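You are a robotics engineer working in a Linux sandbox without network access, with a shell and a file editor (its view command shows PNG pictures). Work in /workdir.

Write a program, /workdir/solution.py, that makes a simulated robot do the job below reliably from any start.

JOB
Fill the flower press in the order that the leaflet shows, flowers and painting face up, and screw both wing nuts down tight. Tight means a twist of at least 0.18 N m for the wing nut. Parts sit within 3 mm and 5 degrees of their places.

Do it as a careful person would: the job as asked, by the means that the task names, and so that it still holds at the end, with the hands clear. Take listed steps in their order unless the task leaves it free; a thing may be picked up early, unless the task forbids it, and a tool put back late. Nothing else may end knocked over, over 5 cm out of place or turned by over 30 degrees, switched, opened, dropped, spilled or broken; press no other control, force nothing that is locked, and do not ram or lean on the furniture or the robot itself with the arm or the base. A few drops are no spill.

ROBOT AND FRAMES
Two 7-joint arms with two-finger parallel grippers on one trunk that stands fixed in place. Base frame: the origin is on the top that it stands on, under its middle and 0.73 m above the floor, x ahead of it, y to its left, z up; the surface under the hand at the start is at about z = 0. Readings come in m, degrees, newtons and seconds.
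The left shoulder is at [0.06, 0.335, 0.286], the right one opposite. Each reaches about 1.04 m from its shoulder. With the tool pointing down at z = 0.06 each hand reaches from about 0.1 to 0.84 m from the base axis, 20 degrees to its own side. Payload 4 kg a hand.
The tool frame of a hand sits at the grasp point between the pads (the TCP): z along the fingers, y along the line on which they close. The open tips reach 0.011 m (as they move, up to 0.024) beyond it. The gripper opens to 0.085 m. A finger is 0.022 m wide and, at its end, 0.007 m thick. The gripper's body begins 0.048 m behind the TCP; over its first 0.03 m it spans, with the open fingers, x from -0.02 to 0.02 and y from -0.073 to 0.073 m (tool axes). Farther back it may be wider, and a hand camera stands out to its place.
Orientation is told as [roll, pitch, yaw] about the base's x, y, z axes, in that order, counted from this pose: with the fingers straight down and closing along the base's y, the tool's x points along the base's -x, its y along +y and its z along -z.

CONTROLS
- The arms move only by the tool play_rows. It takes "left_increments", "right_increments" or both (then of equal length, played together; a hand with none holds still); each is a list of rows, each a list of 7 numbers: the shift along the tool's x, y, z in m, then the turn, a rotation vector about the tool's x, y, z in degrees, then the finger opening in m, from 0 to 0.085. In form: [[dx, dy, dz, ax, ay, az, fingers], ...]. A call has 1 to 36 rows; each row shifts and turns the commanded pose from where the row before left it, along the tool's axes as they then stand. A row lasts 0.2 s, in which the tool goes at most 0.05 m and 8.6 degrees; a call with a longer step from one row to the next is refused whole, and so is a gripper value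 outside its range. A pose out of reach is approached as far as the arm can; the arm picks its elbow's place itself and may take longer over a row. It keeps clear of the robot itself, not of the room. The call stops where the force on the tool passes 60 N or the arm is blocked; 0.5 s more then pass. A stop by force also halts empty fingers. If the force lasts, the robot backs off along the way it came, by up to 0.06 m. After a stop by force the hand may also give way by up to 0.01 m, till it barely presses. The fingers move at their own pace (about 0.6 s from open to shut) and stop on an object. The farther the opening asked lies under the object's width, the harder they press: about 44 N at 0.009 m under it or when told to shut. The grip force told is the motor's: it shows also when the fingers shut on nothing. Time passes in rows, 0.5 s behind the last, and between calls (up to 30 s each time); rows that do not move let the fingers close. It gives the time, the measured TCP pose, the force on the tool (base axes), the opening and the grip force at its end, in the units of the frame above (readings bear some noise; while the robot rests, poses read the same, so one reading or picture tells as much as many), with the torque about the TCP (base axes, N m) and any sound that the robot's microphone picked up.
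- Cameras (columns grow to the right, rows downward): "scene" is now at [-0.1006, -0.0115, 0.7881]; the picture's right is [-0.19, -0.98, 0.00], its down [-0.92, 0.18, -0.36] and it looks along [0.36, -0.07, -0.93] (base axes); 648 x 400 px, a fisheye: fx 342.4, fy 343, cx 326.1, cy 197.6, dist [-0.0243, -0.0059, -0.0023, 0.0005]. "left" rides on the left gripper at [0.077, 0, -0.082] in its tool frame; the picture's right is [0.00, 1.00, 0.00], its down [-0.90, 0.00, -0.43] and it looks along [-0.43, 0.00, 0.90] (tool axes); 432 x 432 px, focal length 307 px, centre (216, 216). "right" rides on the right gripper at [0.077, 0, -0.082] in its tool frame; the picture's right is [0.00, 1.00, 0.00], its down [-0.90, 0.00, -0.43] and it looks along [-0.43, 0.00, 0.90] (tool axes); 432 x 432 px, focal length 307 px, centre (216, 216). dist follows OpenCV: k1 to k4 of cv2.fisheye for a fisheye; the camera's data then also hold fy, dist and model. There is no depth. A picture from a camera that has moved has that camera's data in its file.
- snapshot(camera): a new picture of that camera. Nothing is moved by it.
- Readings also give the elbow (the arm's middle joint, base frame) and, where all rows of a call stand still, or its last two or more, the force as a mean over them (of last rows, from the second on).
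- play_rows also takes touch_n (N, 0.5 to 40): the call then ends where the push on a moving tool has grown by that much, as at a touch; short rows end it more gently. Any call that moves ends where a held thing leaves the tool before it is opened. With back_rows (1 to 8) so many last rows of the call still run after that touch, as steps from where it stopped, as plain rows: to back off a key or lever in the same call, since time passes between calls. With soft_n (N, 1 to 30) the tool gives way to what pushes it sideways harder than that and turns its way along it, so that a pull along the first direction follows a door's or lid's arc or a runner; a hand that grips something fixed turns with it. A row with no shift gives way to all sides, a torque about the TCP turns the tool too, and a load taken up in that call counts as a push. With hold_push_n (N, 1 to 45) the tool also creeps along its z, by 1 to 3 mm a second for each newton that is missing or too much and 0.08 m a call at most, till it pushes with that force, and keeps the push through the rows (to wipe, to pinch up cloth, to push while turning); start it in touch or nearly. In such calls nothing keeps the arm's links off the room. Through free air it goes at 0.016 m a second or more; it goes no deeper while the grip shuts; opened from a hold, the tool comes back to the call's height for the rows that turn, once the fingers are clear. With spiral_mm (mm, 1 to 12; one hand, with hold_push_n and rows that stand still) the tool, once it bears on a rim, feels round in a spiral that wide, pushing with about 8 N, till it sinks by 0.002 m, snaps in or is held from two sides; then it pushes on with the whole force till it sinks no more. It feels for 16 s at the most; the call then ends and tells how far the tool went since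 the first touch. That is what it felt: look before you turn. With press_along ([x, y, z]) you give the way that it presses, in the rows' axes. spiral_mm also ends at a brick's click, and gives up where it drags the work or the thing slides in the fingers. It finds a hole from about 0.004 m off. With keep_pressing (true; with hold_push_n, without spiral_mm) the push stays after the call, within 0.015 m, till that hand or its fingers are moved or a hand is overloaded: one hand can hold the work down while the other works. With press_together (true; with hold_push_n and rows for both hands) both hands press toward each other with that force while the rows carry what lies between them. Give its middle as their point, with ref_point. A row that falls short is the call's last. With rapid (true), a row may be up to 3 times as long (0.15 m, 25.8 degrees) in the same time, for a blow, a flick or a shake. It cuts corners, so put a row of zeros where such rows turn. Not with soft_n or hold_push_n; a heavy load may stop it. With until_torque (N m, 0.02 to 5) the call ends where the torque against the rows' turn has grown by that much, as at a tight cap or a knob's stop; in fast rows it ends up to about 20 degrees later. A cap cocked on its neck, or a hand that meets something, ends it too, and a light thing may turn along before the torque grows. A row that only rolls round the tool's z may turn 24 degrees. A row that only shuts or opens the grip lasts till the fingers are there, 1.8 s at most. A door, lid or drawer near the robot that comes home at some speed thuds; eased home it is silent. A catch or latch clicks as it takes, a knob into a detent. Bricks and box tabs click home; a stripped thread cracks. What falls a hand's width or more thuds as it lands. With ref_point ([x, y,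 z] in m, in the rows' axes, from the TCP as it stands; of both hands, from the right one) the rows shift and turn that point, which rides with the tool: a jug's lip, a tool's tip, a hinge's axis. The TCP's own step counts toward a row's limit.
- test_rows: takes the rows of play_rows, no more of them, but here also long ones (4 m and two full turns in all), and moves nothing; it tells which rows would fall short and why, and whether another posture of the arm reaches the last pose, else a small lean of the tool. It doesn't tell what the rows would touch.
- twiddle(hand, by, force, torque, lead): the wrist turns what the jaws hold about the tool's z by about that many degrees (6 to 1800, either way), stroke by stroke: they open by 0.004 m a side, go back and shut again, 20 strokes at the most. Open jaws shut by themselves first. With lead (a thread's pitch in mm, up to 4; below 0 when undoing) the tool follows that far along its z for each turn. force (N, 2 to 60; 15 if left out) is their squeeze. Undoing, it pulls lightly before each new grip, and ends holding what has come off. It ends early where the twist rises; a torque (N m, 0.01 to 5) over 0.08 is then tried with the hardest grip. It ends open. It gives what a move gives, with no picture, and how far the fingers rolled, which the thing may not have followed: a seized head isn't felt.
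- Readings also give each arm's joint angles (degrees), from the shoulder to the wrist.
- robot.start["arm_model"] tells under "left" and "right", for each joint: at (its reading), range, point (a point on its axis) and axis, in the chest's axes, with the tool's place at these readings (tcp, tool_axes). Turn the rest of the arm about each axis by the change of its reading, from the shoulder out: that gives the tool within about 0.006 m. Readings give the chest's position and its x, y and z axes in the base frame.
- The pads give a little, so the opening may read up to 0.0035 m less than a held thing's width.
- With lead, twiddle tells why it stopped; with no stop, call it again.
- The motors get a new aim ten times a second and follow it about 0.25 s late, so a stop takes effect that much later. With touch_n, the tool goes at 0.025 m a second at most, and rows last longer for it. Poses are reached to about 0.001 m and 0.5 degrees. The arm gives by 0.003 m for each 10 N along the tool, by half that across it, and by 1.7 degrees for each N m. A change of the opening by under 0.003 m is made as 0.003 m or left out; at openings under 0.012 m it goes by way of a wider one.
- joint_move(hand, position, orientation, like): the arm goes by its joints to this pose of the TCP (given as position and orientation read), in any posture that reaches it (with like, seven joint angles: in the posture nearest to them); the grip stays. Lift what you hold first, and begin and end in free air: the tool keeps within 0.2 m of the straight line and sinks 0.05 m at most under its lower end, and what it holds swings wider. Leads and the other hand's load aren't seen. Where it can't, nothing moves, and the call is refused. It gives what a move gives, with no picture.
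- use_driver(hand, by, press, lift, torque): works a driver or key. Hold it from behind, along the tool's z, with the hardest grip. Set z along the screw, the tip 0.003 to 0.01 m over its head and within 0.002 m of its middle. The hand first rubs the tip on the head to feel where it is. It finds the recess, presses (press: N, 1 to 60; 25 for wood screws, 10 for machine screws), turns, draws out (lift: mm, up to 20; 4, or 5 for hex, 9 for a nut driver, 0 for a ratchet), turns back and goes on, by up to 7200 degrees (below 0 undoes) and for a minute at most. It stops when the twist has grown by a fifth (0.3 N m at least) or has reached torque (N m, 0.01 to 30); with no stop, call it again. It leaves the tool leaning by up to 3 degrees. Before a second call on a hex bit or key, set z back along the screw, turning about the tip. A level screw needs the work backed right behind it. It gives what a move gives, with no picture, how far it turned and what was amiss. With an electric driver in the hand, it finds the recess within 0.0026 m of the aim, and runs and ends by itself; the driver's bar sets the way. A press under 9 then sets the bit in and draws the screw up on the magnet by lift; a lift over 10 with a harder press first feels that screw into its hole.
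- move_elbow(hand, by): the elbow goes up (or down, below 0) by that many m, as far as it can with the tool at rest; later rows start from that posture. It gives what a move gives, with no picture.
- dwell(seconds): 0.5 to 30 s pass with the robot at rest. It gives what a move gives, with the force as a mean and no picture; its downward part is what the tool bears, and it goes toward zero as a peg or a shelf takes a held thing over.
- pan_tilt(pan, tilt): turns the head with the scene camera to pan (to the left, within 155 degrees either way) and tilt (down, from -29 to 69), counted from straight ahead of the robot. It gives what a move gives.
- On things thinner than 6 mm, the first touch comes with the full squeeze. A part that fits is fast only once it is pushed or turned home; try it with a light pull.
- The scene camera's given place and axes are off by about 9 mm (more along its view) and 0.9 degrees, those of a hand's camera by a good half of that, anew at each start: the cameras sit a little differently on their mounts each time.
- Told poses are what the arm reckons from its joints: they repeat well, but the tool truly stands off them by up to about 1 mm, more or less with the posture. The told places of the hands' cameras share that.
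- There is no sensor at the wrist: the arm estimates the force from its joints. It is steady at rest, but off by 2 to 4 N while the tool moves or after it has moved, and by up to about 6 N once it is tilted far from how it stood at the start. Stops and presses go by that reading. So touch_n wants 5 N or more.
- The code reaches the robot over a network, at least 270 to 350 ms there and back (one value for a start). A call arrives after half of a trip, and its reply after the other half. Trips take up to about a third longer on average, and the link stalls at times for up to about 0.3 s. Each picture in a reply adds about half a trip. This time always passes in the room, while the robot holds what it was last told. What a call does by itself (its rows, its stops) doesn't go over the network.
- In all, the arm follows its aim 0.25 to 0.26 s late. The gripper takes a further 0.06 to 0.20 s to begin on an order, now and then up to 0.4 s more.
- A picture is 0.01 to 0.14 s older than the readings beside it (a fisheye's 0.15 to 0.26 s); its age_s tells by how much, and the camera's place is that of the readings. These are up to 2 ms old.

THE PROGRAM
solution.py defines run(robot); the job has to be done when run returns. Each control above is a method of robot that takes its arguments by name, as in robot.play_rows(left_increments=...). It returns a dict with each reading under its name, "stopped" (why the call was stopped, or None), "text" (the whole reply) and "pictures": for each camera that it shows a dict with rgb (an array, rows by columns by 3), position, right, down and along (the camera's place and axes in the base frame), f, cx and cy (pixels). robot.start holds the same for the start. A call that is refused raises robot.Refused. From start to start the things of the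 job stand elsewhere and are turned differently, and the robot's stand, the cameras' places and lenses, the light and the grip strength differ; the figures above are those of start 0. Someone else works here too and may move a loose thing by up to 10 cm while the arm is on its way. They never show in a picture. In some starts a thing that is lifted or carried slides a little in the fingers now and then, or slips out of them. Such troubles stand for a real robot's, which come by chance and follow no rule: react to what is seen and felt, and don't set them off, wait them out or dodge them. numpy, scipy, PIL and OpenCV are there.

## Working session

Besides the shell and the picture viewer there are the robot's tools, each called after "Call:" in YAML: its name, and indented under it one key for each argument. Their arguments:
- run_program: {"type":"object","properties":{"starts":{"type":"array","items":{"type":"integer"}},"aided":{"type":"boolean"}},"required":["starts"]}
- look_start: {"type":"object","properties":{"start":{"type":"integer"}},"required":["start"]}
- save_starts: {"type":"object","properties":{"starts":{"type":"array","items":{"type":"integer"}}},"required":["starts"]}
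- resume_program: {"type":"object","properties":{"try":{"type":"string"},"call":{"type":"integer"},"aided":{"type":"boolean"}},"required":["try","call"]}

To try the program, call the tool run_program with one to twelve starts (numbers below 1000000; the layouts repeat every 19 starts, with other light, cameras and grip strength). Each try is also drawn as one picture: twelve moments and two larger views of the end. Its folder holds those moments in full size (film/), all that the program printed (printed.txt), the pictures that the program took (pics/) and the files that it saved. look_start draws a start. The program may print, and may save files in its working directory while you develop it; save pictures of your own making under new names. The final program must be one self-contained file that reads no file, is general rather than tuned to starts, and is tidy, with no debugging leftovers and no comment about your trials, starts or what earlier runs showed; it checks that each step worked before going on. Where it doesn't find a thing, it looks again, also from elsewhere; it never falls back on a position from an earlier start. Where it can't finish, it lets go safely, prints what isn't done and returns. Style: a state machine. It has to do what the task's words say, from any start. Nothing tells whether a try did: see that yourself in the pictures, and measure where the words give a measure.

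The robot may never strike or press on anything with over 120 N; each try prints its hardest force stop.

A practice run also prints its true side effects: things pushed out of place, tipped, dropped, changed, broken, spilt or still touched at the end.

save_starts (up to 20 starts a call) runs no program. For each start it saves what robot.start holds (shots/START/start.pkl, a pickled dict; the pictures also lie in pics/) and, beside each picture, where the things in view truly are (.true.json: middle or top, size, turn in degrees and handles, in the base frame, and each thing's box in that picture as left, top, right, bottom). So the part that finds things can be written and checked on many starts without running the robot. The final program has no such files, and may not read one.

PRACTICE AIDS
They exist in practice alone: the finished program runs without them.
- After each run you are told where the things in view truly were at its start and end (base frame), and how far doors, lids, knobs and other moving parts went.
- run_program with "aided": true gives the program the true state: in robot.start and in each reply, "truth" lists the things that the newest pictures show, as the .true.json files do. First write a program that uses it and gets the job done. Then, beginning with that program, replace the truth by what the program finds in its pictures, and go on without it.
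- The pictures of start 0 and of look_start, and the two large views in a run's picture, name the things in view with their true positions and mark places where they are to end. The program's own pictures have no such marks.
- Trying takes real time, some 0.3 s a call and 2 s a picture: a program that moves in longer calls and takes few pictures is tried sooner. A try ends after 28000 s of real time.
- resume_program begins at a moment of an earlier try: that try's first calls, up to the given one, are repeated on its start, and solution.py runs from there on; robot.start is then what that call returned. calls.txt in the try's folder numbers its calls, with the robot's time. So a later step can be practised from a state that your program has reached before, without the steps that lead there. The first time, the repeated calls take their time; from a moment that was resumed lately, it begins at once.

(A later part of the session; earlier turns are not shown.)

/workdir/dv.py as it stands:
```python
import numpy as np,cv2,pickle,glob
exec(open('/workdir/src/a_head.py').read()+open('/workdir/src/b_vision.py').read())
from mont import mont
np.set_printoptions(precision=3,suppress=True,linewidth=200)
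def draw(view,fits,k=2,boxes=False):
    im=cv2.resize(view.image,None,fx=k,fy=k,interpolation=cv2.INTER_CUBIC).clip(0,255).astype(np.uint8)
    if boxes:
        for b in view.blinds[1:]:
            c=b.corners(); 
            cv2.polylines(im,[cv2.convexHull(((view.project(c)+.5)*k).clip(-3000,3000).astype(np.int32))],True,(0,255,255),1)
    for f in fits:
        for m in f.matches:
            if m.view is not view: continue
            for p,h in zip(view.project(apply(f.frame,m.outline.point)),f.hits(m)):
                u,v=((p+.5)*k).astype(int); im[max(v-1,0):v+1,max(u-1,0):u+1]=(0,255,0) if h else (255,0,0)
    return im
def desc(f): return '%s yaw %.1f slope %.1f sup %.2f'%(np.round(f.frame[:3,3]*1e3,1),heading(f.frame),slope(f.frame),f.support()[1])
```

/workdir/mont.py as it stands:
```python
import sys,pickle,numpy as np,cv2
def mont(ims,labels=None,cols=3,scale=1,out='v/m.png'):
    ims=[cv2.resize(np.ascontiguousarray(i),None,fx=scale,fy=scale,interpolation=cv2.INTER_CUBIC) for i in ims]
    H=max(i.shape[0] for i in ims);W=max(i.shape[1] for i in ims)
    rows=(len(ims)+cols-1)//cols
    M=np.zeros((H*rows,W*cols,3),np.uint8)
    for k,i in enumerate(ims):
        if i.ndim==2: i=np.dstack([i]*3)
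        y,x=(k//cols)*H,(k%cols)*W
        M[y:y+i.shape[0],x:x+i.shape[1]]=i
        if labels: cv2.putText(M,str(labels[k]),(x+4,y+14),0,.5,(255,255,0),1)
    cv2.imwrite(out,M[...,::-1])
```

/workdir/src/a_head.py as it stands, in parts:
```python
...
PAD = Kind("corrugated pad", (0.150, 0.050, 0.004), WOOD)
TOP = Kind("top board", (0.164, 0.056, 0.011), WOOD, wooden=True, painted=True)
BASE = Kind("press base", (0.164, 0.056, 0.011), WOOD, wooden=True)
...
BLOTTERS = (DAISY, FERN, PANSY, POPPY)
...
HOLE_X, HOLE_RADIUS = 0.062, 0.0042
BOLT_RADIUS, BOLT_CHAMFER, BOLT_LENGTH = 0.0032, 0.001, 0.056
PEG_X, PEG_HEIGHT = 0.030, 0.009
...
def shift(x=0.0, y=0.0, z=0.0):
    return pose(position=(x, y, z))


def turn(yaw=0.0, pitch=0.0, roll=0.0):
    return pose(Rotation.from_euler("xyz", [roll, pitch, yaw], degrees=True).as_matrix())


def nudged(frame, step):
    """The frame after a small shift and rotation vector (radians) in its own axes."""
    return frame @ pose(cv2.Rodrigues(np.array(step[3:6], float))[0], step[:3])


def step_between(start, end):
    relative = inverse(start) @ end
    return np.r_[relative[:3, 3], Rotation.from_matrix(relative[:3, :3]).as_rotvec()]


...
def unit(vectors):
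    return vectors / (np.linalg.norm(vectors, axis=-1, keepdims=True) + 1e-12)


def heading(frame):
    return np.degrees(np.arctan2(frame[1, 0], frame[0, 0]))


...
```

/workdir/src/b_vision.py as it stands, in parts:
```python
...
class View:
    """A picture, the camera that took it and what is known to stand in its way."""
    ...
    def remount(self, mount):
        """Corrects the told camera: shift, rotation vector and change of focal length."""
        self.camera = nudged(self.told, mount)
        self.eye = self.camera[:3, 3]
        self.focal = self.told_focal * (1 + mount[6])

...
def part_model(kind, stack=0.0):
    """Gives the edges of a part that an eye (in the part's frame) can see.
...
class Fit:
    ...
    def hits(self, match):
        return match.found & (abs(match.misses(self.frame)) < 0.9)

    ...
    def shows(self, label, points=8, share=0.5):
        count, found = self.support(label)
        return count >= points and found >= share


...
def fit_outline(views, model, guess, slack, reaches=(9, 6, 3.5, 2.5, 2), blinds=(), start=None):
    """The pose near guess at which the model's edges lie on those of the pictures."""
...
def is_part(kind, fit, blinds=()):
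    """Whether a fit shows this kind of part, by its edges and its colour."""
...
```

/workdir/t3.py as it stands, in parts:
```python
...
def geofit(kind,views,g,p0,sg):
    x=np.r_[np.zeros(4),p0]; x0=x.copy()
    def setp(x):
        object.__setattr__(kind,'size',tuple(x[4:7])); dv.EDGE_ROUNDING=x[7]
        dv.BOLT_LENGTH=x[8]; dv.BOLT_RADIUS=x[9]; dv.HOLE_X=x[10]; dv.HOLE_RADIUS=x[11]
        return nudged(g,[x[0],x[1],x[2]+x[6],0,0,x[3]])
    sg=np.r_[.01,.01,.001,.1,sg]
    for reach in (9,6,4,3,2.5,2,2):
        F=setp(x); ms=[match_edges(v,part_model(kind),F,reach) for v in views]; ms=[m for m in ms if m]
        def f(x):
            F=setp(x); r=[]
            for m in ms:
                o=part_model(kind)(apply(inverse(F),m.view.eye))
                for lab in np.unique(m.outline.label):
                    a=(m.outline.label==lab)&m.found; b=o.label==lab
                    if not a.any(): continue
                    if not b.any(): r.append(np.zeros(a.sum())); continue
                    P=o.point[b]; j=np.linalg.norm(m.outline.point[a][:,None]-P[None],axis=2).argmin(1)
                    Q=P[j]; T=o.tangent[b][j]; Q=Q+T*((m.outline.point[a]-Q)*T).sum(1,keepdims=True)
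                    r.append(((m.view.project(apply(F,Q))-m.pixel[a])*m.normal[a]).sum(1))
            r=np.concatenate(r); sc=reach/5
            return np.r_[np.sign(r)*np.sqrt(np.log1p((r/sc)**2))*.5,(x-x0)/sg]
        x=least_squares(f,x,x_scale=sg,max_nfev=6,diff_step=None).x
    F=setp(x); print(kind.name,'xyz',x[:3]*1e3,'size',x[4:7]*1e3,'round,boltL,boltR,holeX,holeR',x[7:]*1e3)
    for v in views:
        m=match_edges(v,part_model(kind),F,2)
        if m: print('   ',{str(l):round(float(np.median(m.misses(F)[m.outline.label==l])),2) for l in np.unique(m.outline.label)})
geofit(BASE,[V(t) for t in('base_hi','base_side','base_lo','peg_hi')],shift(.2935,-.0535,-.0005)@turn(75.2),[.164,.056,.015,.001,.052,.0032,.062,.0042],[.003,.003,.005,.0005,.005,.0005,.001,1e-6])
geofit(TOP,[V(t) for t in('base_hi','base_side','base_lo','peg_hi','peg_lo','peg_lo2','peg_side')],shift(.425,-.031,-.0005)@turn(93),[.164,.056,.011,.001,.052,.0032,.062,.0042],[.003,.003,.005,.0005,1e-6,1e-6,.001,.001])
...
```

```bash
cd /workdir; cat > src/d_arm.py <<'E'

# ---------------------------------------------------------------- the arms

SHOULDER = np.array([0.06, 0.335, 0.286])
WRIST_TO_TCP = 0.3095
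NEAREST, FARTHEST = 0.257, 0.712    # of the wrist from the shoulder
MOST_ROWS = 36
TOUCH = 6.0                         # N


class Trouble(Exception):
    """A step didn't work out; the state machine decides how to go on."""


class Slipped(Trouble):
    """The part has left the fingers."""


def tool_at(x, y, z, yaw, pitch=0.0, roll=0.0):
    return shift(x, y, z) @ turn(yaw, pitch, roll) @ TOOL_DOWN


def raised(frame, by):
    return shift(z=by) @ frame


def at_height(frame, height):
    return raised(frame, height - frame[2, 3])


class Arm:
    """One arm with its gripper and camera. It keeps track of the commanded pose, aim."""

    def __init__(self, robot, name):
        self.robot, self.name, self.side = robot, name, 1 if name == "left" else -1
        self.shoulder = SHOULDER * [1, self.side, 1]
        self.reply = robot.start
        self.aim = self.measured()
        self.opening = WIDE_OPEN
        self.holding = False
        self.mount = np.zeros(7)
        self.table = None
        self.parked = False

    def reading(self, name):
        return self.reply[f"{self.name}_{name}"]

    def measured(self):
        return tool_at(*self.reading("position"), *self.reading("orientation")[::-1])

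    def look(self):
        picture = self.robot.snapshot(camera=self.name)["pictures"][self.name]
        return View(picture, self.mount, self.reading("grip_width"), self.table)

    # -- reach

    def wrist(self, tool):
        return tool[:3, 3] - WRIST_TO_TCP * tool[:3, 2] - self.shoulder

    def bearing(self, tool):
        x, y, _ = self.wrist(tool)
        return np.degrees(np.arctan2(y, x))

    def twist(self, tool):
        """The tool's yaw against the arm's bearing, within the span of the last joint."""
        return (self.side * (heading(tool @ TOOL_DOWN) - self.bearing(tool)) + 48) % 360 - 48

    def twisted(self, x, y, z, twist, pitch=0.0):
        """The tool pose at this place that has about this twist."""
        bearing = self.bearing(tool_at(x, y, z, 0))
        return tool_at(x, y, z, bearing + self.side * twist, pitch)

    def strain(self, tool):
        """0 for an easy pose, more towards the joints' limits, infinite beyond them."""
        stretch, twist = np.linalg.norm(self.wrist(tool)), self.twist(tool)
        if not (NEAREST < stretch < FARTHEST and -32 < twist < 296):
            return np.inf
        return (max(0, NEAREST + 0.025 - stretch, stretch - FARTHEST + 0.06) / 0.025
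                + max(0, 10 - twist, twist - 275) / 25)

    def coordinates(self, tool):
        roll, pitch, _ = Rotation.from_matrix((tool @ TOOL_DOWN)[:3, :3]).as_euler("xyz", degrees=True)
        return np.r_[tool[:3, 3], self.bearing(tool) + self.side * self.twist(tool), pitch, roll]

    def clear_of_shoulder(self, tool):
        wrist = self.wrist(tool)
        lack = np.sqrt(max(0, (NEAREST - 0.002) ** 2 - wrist[2] ** 2)) - np.linalg.norm(wrist[:2])
        return shift(*unit(wrist[:2]) * max(0, lack)) @ tool

    def path(self, goals, pace, start=None):
        """Tool poses through the goals, one for each row, pace m apart at most."""
        poses = [self.aim if start is None else start]
        for goal in goals:
            first, last = self.coordinates(poses[-1]), self.coordinates(goal)
            if np.linalg.norm(step_between(poses[-1], goal)[3:]) < np.radians(12):
                last[3] = first[3] + (last[3] - first[3] + 180) % 360 - 180
            change = last - first
            count = int(max(np.linalg.norm(change[:3]) / pace, np.abs(change[3:]).sum() / 8.2)) + 1
            poses += [self.clear_of_shoulder(tool_at(*(first + change * i / count)))
                      for i in range(1, count)] + [goal]
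        return poses

    def rows(self, poses):
        steps = [step_between(start, end) for start, end in zip(poses, poses[1:])]
        return [[*step[:3].tolist(), *np.degrees(step[3:]).tolist(), self.opening] for step in steps]

    def reaches(self, goals):
        """Asks the robot whether the arm gets through these poses from where it is."""
        rows = self.rows(self.path(goals, 0.03))
        poses = self.path(goals, 0.03)
        poses = poses[:-1:len(rows) // (MOST_ROWS - 1) + 1] + poses[-1:]
        reply = self.robot.test_rows(**{f"{self.name}_increments": self.rows(poses)})
        return "fall short" not in reply["text"]

    # -- moving

    def play(self, poses, **options):
        """Plays the rows through these poses. Gives why the arm stopped early, or None."""
        self.parked = False
        for first in range(0, len(poses) - 1, MOST_ROWS):
            part = poses[first:first + MOST_ROWS + 1]
            self.reply = self.robot.play_rows(**{f"{self.name}_increments": self.rows(part)}, **options)
            self.aim, stopped = part[-1], self.reply["stopped"]
            if stopped or not self.is_at(self.aim):
                self.aim = self.measured()
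            if self.holding and not self.grips():
                self.holding = False
                raise Slipped("the part has slipped out of the fingers")
            if stopped:
                return stopped
        return None

    def is_at(self, tool):
        off = step_between(tool, self.measured())
        return np.linalg.norm(off[:3]) < 0.0025 and np.linalg.norm(off[3:]) < np.radians(1.3)

    def go(self, *goals, pace=0.035):
        """Moves through free air and comes to rest at the last goal."""
        for ahead in (goals, goals[-1:]):
            stopped = self.play(self.path(ahead, pace) + [goals[-1]] * 2)
            if stopped:
                raise Trouble(stopped)
            if self.is_at(goals[-1]):
                return
        raise Trouble(f"the {self.name} arm doesn't reach its goal")

    def travel(self, goal, height):
        """Rises to this height, crosses over and sinks to the goal."""
        height = max(height, goal[2, 3])
        way = [at_height(self.aim, height)] if self.aim[2, 3] < height - 0.005 else []
        if goal[2, 3] < height - 0.005:
            way.append(at_height(goal, height))
        self.go(*way, goal)

    def feel(self, goal, force=TOUCH):
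        """Moves slowly towards the goal; tells whether something was touched on the way."""
        return self.play(self.path([goal], 0.005) + [goal], touch_n=force) is not None

    def set_fingers(self, opening):
        self.holding = self.holding and opening <= self.opening
        self.opening = float(np.clip(opening, 0, WIDE_OPEN))
        self.play([self.aim] * 3)

    def grips(self):
        return (self.reading("finger_force") > 4
                and self.reading("grip_width") > self.opening + 0.0007)

    def park(self):
        if not self.parked:
            self.travel(self.twisted(0.33, 0.62 * self.side, 0.26, 40), 0.14)
            self.parked = True

E
cat > src/c_calib.py <<'E'

# ---------------------------------------------------------------- calibrating a hand camera

MOUNT_SLACK = np.r_[[0.005] * 3, np.radians([0.8] * 3), 0.01]


def adjust_mount(mount, frames, sightings):
    """The camera mount at which all sightings of some level sheets agree.

    A sighting is (index into frames, Match, which of its points count).
    Gives the mount, the sheets' frames and the median miss in pixels.
    """
    def placed(values):
        return [nudged(frame, [x, y, z, 0, 0, yaw])
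                for frame, (x, y, z, yaw) in zip(frames, values[7:].reshape(-1, 4))]

    def misses(values):
        sheets, parts = placed(values), []
        for index, match, counted in sightings:
            match.view.remount(values[:7])
            parts.append(match.misses(sheets[index])[counted])
        return np.concatenate(parts)

    slack = np.r_[MOUNT_SLACK, np.tile([0.02, 0.02, 0.001, 0.1], len(frames))]
    values = np.r_[mount, np.zeros(4 * len(frames))]
    for scale in (4.0, 1.0, 0.35):
        def residuals(values):
            miss = misses(values) / scale
            return np.r_[0.3 * np.sign(miss) * np.sqrt(np.log1p(miss ** 2)), values / slack]
        values = least_squares(residuals, values, x_scale=slack, max_nfev=10).x
    return values[:7], placed(values), np.median(np.abs(misses(values)))

E
cat > build.sh <<'E'
#!/bin/bash
# usage: build.sh [tail files]
cd /workdir; cat src/[a-z]_*.py "$@" > solution.py; python3 -m py_compile solution.py
E
chmod +x build.sh
cat > x1.py <<'E'
import pickle
LOG=[]
def run(robot):
    T=robot.start['truth']
    L,R=Arm(robot,'left'),Arm(robot,'right')
    def snap(a,tag):
        p=robot.snapshot(camera=a.name)['pictures'][a.name]; LOG.append((tag,a.name,p,a.reading('grip_width')))
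    def tr(n): return [shift(*t['centre'][:2],t['foot_top_z'][1])@turn(t['yaw']) for t in T if n in t['name']]
    try:
      R.park(); L.park()
      robot.pan_tilt(pan=0,tilt=52); LOG.append(('scene','scene',robot.snapshot(camera='scene')['pictures']['scene'],None))
      for a,n in ((L,'blotter'),(R,'pad')):
        for y in (.55,.3,.05):
            a.go(a.twisted(.36,y*a.side,.28,0+abs(a.bearing(tool_at(.36,y*a.side,.28,0)))*(y<.35)+10*(y>.35),0)); snap(a,'survey')
        c=np.mean([f[:2,3] for f in tr(n)],0); d=c-a.shoulder[:2]; c=a.shoulder[:2]+unit(d)*max(np.linalg.norm(d),.23)
        for z,tw,pt in ((.19,15,0),(.19,85,0),(.19,155,0),(.19,225,0),(.15,120,0),(.12,15,20)):
            g=a.twisted(*c,z,tw,pt); a.go(g); snap(a,'cal')
        b=tr('base')[0]
        if a.strain(a.twisted(*b[:2,3],.11,100))<1:
          for tw in (15,85,155,225):
            a.go(a.twisted(*b[:2,3],.12,tw,0)); snap(a,'base')
          for tw in (60,150):
            g=a.twisted(*b[:2,3],.12,tw,-20)
            if a.strain(g)<1: a.go(g); snap(a,'base')
          a.go(a.twisted(*b[:2,3],.12,60)); a.set_fingers(0)
          for nm,x in (('top',0),('bolt',HOLE_X)):
            g=at_height(b@shift(x)@TOOL_DOWN,.12); g=min((g,g@turn(180)),key=a.strain); 
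            if a.strain(g)>2: continue
            a.go(g); a.go(at_height(g,.05 if x==0 else .1)); a.feel(at_height(g,.02)); print(nm,a.reading('position')[2]-.0237); a.go(g)
          a.set_fingers(.085)
        for nm in ('top board','wing nut'):
          for b in tr(nm):
            if a.strain(a.twisted(*b[:2,3],.11,100))<1 and b[1,3]*a.side>-.1 and b[0,3]<.46:
              a.go(a.twisted(*b[:2,3],.13,15,0))
              for tw in (15,85,155):
                a.go(a.twisted(*b[:2,3],.10,tw,0)); snap(a,nm)
        a.park()
    finally:
      pickle.dump((T,LOG),open('log.pkl','wb'))
E
./build.sh x1.py
```

```text
(no output)
```

Call:
run_program:
  starts: [8,13,15]
  aided: true

```text
start 8: the program ran to its end; ended at 211 s after 109 calls; force stops 0; side effects: none; picture: runs/005_start8/film.png
truly, at the start (base frame, m): flower press base middle [0.279, -0.013, 0.034], turned 10.0 degrees; daisy blotter middle [0.27, 0.2, 0.018], turned 5.0 degrees; corrugated pad middle [0.32, -0.254, 0.018], turned -3.0 degrees; fern blotter middle [0.256, 0.359, 0.018], turned 5.0 degrees; corrugated pad middle [0.316, -0.334, 0.018], turned -3.0 degrees; pansy blotter middle [0.277, 0.12, 0.018], turned 5.0 degrees; corrugated pad middle [0.311, -0.414, 0.018], turned -3.0 degrees; poppy blotter middle [0.263, 0.28, 0.018], turned 5.0 degrees; corrugated pad middle [0.306, -0.494, 0.018], turned -3.0 degrees; painted top board middle [0.435, -0.064, 0.006], turned 97.0 degrees; steel washer middle [0.435, 0.166, 0.022], turned 109.0 degrees; steel washer middle [0.481, -0.262, 0.022], turned 72.0 degrees; wing nut middle [0.416, 0.223, 0.03], turned 109.0 degrees; wing nut middle [0.463, -0.319, 0.03], turned 72.0 degrees; peg block middle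 [0.426, 0.194, 0.013], turned -71.0 degrees; peg block middle [0.472, -0.291, 0.013], turned -108.0 degrees
truly, at the end (base frame, m): flower press base middle [0.279, -0.013, 0.034], turned 10.0 degrees; daisy blotter middle [0.27, 0.2, 0.018], turned 5.0 degrees; corrugated pad middle [0.32, -0.254, 0.018], turned -3.0 degrees; fern blotter middle [0.256, 0.359, 0.018], turned 5.0 degrees; corrugated pad middle [0.316, -0.334, 0.018], turned -3.0 degrees; pansy blotter middle [0.277, 0.12, 0.018], turned 5.0 degrees; corrugated pad middle [0.311, -0.414, 0.018], turned -3.0 degrees; poppy blotter middle [0.263, 0.28, 0.018], turned 5.0 degrees; corrugated pad middle [0.306, -0.494, 0.018], turned -3.0 degrees; painted top board middle [0.435, -0.064, 0.006], turned 97.0 degrees; steel washer middle [0.435, 0.166, 0.022], turned 109.0 degrees; wing nut middle [0.416, 0.223, 0.03], turned 109.0 degrees; rim ring middle [0.363, -0.675, 0.007], turned -90.0 degrees; picture card middle [0.348, -0.82, 0.055], turned -90.0 degrees; picture card middle [0.398, -0.82, 0.055], turned -90.0 degrees; teal painting smock middle [0.499, 0.783, 0.024], its own corners (two of the hem, then the upper outer ends) [[0.512, 0.879, 0.005], [0.587, 0.697, 0.003], [0.523, 0.74, 0.008], [0.444, 0.778, 0.003]], the middle of its top edge [0.564, 0.807, 0.001], 20% lying open
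top 0.016399999999999998
bolt 0.0674
top 0.016600000000000004
bolt 0.0678

start 13: the program ran to its end; ended at 239 s after 117 calls; force stops 0; side effects: none; picture: runs/005_start13/film.png
truly, at the start (base frame, m): flower press base middle [0.395, -0.015, 0.034], turned 155.0 degrees; daisy blotter middle [0.317, 0.178, 0.018], turned 0.0 degrees; corrugated pad middle [0.29, -0.226, 0.018], turned 1.0 degrees; fern blotter middle [0.316, 0.338, 0.018], turned 0.0 degrees; corrugated pad middle [0.291, -0.306, 0.018], turned 1.0 degrees; pansy blotter middle [0.318, 0.098, 0.018], turned 0.0 degrees; corrugated pad middle [0.293, -0.386, 0.018], turned 1.0 degrees; poppy blotter middle [0.316, 0.258, 0.018], turned 0.0 degrees; corrugated pad middle [0.294, -0.466, 0.018], turned 1.0 degrees; painted top board middle [0.205, -0.095, 0.006], turned -123.0 degrees; steel washer middle [0.463, 0.111, 0.022], turned 103.0 degrees; steel washer middle [0.414, -0.146, 0.022], turned 85.0 degrees; wing nut middle [0.45, 0.17, 0.03], turned 103.0 degrees; wing nut middle [0.408, -0.205, 0.03], turned 85.0 degrees; peg block middle [0.411, -0.176, 0.013], turned -95.0 degrees; peg block middle [0.457, 0.14, 0.013], turned -77.0 degrees
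truly, at the end (base frame, m): flower press base middle [0.395, -0.015, 0.034], turned 155.0 degrees; daisy blotter middle [0.317, 0.178, 0.018], turned 0.0 degrees; corrugated pad middle [0.29, -0.226, 0.018], turned 1.0 degrees; fern blotter middle [0.316, 0.338, 0.018], turned 0.0 degrees; corrugated pad middle [0.291, -0.306, 0.018], turned 1.0 degrees; pansy blotter middle [0.318, 0.098, 0.018], turned 0.0 degrees; corrugated pad middle [0.293, -0.386, 0.018], turned 1.0 degrees; poppy blotter middle [0.316, 0.258, 0.018], turned 0.0 degrees; corrugated pad middle [0.294, -0.466, 0.018], turned 1.0 degrees; painted top board middle [0.205, -0.095, 0.006], turned -123.0 degrees; steel washer middle [0.463, 0.111, 0.022], turned 103.0 degrees; wing nut middle [0.45, 0.17, 0.03], turned 103.0 degrees; rim ring middle [0.363, -0.675, 0.007], turned -90.0 degrees; picture card middle [0.348, -0.82, 0.055], turned -90.0 degrees; picture card middle [0.398, -0.82, 0.055], turned -90.0 degrees; teal painting smock middle [0.499, 0.783, 0.024], its own corners (two of the hem, then the upper outer ends) [[0.512, 0.879, 0.005], [0.587, 0.697, 0.003], [0.523, 0.74, 0.008], [0.444, 0.778, 0.003]], the middle of its top edge [0.564, 0.807, 0.001], 20% lying open
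top 0.0167
bolt 0.0678
top 0.0162
bolt 0.0671

start 15: the program ran to its end; ended at 218 s after 110 calls; force stops 0; side effects: none; picture: runs/005_start15/film.png
truly, at the start (base frame, m): flower press base middle [0.23, 0.019, 0.034], turned 139.0 degrees; daisy blotter middle [0.234, 0.273, 0.018], turned 16.0 degrees; corrugated pad middle [0.215, -0.165, 0.018], turned 17.0 degrees; fern blotter middle [0.191, 0.427, 0.018], turned 16.0 degrees; corrugated pad middle [0.238, -0.241, 0.018], turned 17.0 degrees; pansy blotter middle [0.255, 0.196, 0.018], turned 16.0 degrees; corrugated pad middle [0.262, -0.318, 0.018], turned 17.0 degrees; poppy blotter middle [0.212, 0.35, 0.018], turned 16.0 degrees; corrugated pad middle [0.285, -0.394, 0.018], turned 17.0 degrees; painted top board middle [0.427, 0.006, 0.006], turned -121.0 degrees; steel washer middle [0.384, 0.163, 0.022], turned 91.0 degrees; steel washer middle [0.437, -0.224, 0.022], turned 88.0 degrees; wing nut middle [0.383, 0.223, 0.03], turned 91.0 degrees; leaflet middle [0.633, -0.014, 0.133], turned -91.0 degrees; peg block middle [0.436, -0.254, 0.013], turned -92.0 degrees; peg block middle [0.383, 0.193, 0.013], turned -89.0 degrees
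truly, at the end (base frame, m): flower press base middle [0.23, 0.019, 0.034], turned 139.0 degrees; daisy blotter middle [0.234, 0.273, 0.018], turned 16.0 degrees; corrugated pad middle [0.215, -0.165, 0.018], turned 17.0 degrees; fern blotter middle [0.191, 0.427, 0.018], turned 16.0 degrees; corrugated pad middle [0.238, -0.241, 0.018], turned 17.0 degrees; pansy blotter middle [0.255, 0.196, 0.018], turned 16.0 degrees; corrugated pad middle [0.262, -0.318, 0.018], turned 17.0 degrees; poppy blotter middle [0.212, 0.35, 0.018], turned 16.0 degrees; corrugated pad middle [0.285, -0.394, 0.018], turned 17.0 degrees; painted top board middle [0.427, 0.006, 0.006], turned -121.0 degrees; steel washer middle [0.384, 0.163, 0.022], turned 91.0 degrees; wing nut middle [0.383, 0.223, 0.03], turned 91.0 degrees; picture card middle [0.348, -0.72, 0.055], turned -90.0 degrees; picture card middle [0.398, -0.72, 0.055], turned -90.0 degrees; rim ring middle [0.363, -0.575, 0.007], turned -90.0 degrees; picture card middle [0.348, -0.8, 0.055], turned -90.0 degrees
top 0.0158
bolt 0.0667
top 0.016100000000000003
bolt 0.0673
```

```bash
cd /workdir; sed -i 's/^BASE = .*/BASE = Kind("press base", (0.164, 0.056, 0.012), WOOD, wooden=True)/; s/0.0032, 0.001, 0.056/0.0032, 0.001, 0.051/' src/a_head.py
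sed -i "s#^exec(.*#exec(''.join(open(f).read() for f in sorted(glob.glob('/workdir/src/[a-z]_*.py'))))#" dv.py
cat > t4.py <<'E'
import dv,time
from dv import *
out={}
for s in (8,13,15):
    T,LOG=pickle.load(open(f'runs/005_start{s}/log.pkl','rb'))
    for h in('left','right'):
        V=[View(p,opening=o) for t,hh,p,o in LOG if hh==h and t=='cal']
        kinds={k.name:k for k in (*BLOTTERS,PAD)}
        parts=[(kinds[t['name']],shift(*t['centre'][:2],.016+kinds[t['name']].size[2])@turn(t['yaw'])) for t in T if ('blotter' if h=='left' else 'pad') in t['name']]
        frames=[p[1] for p in parts]; mount=np.zeros(7); t0=time.time()
        for it in range(2):
            S=[]
            for v in V:
                v.remount(mount)
                for i,(k,_) in enumerate(parts):
                    f=fit_outline([v],part_model(k),frames[i],play(.008,.003,.5,2),(14,9,6,3.5,2.5,2) if it==0 else (4,2.5,2))
                    if is_part(k,f) and f.shows('',share=.8): S.append((i,f.matches[0],f.hits(f.matches[0])))
            mount,frames,med=adjust_mount(mount,frames,S)
            print(s,h,len(S),'t',mount[:3]*1e3,'r',np.degrees(mount[3:6]),'f %.4f med %.3f'%(mount[6],med),'z',np.array([f[2,3] for f in frames])*1e3,'%.1fs'%(time.time()-t0))
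        out[s,h]=mount
        # radial residual after per-sighting free fit
        rr=[];ee=[]
        for i,m,c in S:
            d=(m.pixel-216)[c]; r=np.linalg.norm(d,axis=1); cs=(unit(d)*m.normal[c]).sum(1); k=abs(cs)>.7
            rr+=list(r[k]); ee+=list((m.misses(frames[i])[c]/cs)[k])
        rr=np.array(rr);ee=np.array(ee); print('     radial',[round(float(np.median(ee[(rr>a)&(rr<a+40)])),2) for a in range(20,260,40) if ((rr>a)&(rr<a+40)).any()])
pickle.dump(out,open('mounts.pkl','wb'))
E
python3 t4.py
```

```text
8 left 22 t [-5.088 -2.373  1.457] r [ 0.011 -0.698  0.416] f 0.0008 med 0.201 z [18.175 18.517 18.444 18.229] 1.6s
8 left 23 t [-5.15  -2.325  1.878] r [ 0.047 -0.682  0.397] f 0.0002 med 0.194 z [17.856 18.194 18.203 17.907] 2.8s
     radial [-0.0, 0.14, -0.04, 0.04, -0.21, -0.14]
8 right 22 t [ 3.075 -0.012 -0.235] r [-0.057 -0.389  0.26 ] f 0.0040 med 0.233 z [20.879 20.713 20.463 20.484] 1.6s
8 right 23 t [ 3.129  0.029 -0.81 ] r [-0.077 -0.398  0.261] f 0.0052 med 0.228 z [21.195 21.038 20.805 20.778] 2.8s
     radial [-0.04, -0.01, -0.04, 0.11, -0.04, -0.15]
13 left 23 t [3.049 5.193 1.593] r [ 0.295 -0.574  0.916] f 0.0018 med 0.167 z [19.112 19.207 19.394 19.044] 1.5s
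13 left 23 t [3.061 5.188 1.509] r [ 0.289 -0.577  0.92 ] f 0.0019 med 0.168 z [19.179 19.278 19.463 19.112] 2.6s
     radial [0.04, -0.01, 0.01, -0.02, -0.11, 0.01]
13 right 24 t [-1.961  1.488 -2.616] r [0.075 0.542 0.139] f -0.0000 med 0.148 z [20.168 20.154 20.042 20.002] 1.6s
13 right 23 t [-1.778  1.473 -2.978] r [0.067 0.495 0.192] f 0.0013 med 0.147 z [20.186 20.21  20.109 19.993] 2.6s
     radial [0.01, 0.0, -0.04, -0.03, 0.07, 0.07]
15 left 17 t [ 7.397 -8.362 -4.781] r [-0.163 -0.461  0.399] f 0.0071 med 0.190 z [17.691 18.377 17.403 18.028] 1.5s
15 left 24 t [ 7.066 -8.429 -2.759] r [-0.034 -0.382  0.265] f 0.0031 med 0.196 z [16.145 16.843 16.053 16.348] 2.8s
     radial [0.03, -0.02, 0.01, -0.03, -0.12, 0.01]
15 right 21 t [2.497 3.575 7.341] r [ 0.015 -0.395  0.024] f 0.0011 med 0.154 z [19.415 19.413 19.334 19.195] 1.5s
15 right 21 t [2.471 3.586 7.703] r [ 0.037 -0.391  0.03 ] f 0.0005 med 0.152 z [19.166 19.176 19.087 18.948] 2.4s
     radial [0.04, 0.02, -0.04, -0.06, 0.13, 0.07]
```

```bash
cd /workdir; sed -i 's/np.radians(\[0.8\] \* 3), 0.01\]/np.radians([0.8] * 3), 0.003]/; s/\[0.02, 0.02, 0.001, 0.1\]/[0.02, 0.02, 0.0002, 0.1]/' src/c_calib.py
sed -i 's/mount,frames,med=adjust_mount(mount,frames,S)/mount,frames,med=adjust_mount(mount,[at_height(f,p[1][2,3]) for f,p in zip(frames,parts)],S)/' t4.py; python3 t4.py | grep -v radial | awk 'NR%2==0'
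python3 - <<'E'
s=open('t3.py').read()
s=s[:s.index("geofit(BASE,")]
s=s.replace("    for v in views:\n        m=match","    for v in views[:0]:\n        m=match")
s+='''
M=pickle.load(open('mounts.pkl','rb'))
for s in (8,13,15):
    T,LOG=pickle.load(open(f'runs/005_start{s}/log.pkl','rb'))
    for h in('left','right'):
        for tag,n,k,p0,sg in (('base','base',BASE,[.164,.056,.016,.001,.051,.0032,.062,.0042],[.003,.003,.003,.0005,.002,.0005,.001,1e-6]),('top board','top board',TOP,[.164,.056,.011,.001,.051,.0032,.062,.0042],[.003,.003,.003,.0005,1e-6,1e-6,.001,.001])):
            Vs=[View(p,M[s,h],o) for t,hh,p,o in LOG if hh==h and t==tag]
            if not Vs: continue
            t=[t for t in T if n in t['name']][0]
            g=shift(*t['centre'][:2],0)@turn(t['yaw'])
            if k is BASE: p0[2]=.013; g=raised(g,.003)
            geofit(k,Vs,g,p0,sg)
'''
open('t5.py','w').write(s)
E
python3 t5.py; python3 - <<'E'
from dv import *
M=pickle.load(open('mounts.pkl','rb'))
T,LOG=pickle.load(open(f'runs/005_start13/log.pkl','rb'))
B=[p['rgb'] for t,h,p,o in LOG if t=='base']; S=[p['rgb'] for t,h,p,o in LOG if t in('survey','scene')]
mont([S[0][:,108:540],S[1],S[2],S[3],B[0],B[4],B[5],B[7]],None,4,.9)
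E
```

```text
8 left 23 t [-5.248 -2.039  1.055] r [ 0.028 -0.653  0.339] f 0.0005 med 0.202 z [18.857 19.015 19.028 18.901] 2.8s
8 right 23 t [ 3.117 -0.095  0.652] r [-0.028 -0.411  0.331] f 0.0025 med 0.237 z [20.138 20.107 19.98  19.975] 2.7s
13 left 23 t [3.039 5.218 1.892] r [ 0.313 -0.572  0.917] f 0.0010 med 0.170 z [18.985 19.033 19.122 18.94 ] 2.5s
13 right 23 t [-1.817  1.434 -2.714] r [0.068 0.503 0.193] f 0.0006 med 0.146 z [20.046 20.057 19.994 19.949] 2.6s
15 left 24 t [ 7.13  -7.123 -5.003] r [ 0.004 -0.381  0.177] f 0.0027 med 0.205 z [18.833 19.157 18.787 18.967] 2.7s
15 right 21 t [2.497 3.57  6.703] r [-0.033 -0.389 -0.   ] f 0.0015 med 0.169 z [19.984 19.955 19.917 19.879] 2.4s
press base xyz [ 0.038  0.483 -0.173] size [164.201  56.639  13.502] round,boltL,boltR,holeX,holeR [ 1.192 50.858  2.878 61.768  4.2  ]
top board xyz [-0.069 -0.032  2.476] size [164.339  57.174   9.162] round,boltL,boltR,holeX,holeR [ 0.804 51.     3.2   61.599  3.996]
press base xyz [1.297 0.941 1.066] size [164.629  56.65   12.247] round,boltL,boltR,holeX,holeR [ 1.145 51.004  2.928 61.914  4.2  ]
top board xyz [ 0.496 -1.691  1.649] size [163.675  56.513  10.548] round,boltL,boltR,holeX,holeR [-0.004 51.     3.2   61.481  3.882]
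press base xyz [-0.57  -0.673  1.46 ] size [164.938  56.476  11.558] round,boltL,boltR,holeX,holeR [ 1.099 51.084  2.884 62.079  4.2  ]
top board xyz [-0.285  0.68   2.202] size [165.471  57.325   8.329] round,boltL,boltR,holeX,holeR [ 0.444 51.     3.2   62.214  4.143]
press base xyz [-1.158 -0.127  0.422] size [164.633  56.464  12.701] round,boltL,boltR,holeX,holeR [ 0.604 51.084  2.976 62.046  4.2  ]
top board xyz [0.081 0.767 2.175] size [164.453  56.72    9.459] round,boltL,boltR,holeX,holeR [ 0.17  51.     3.2   61.901  4.174]
press base xyz [ 0.698  0.546 -0.035] size [163.66   56.012  13.372] round,boltL,boltR,holeX,holeR [ 1.149 50.856  2.771 61.674  4.2  ]
top board xyz [ 0.431 -1.207  2.83 ] size [164.096  57.038   8.761] round,boltL,boltR,holeX,holeR [ 0.529 51.     3.2   61.734  4.066]
press base xyz [-0.141 -0.062  0.68 ] size [164.567  56.424  12.412] round,boltL,boltR,holeX,holeR [ 0.822 51.188  2.868 61.979  4.2  ]
top board xyz [-0.743 -0.157  2.255] size [164.825  57.116   9.084] round,boltL,boltR,holeX,holeR [ 0.454 51.     3.2   61.943  4.107]
```

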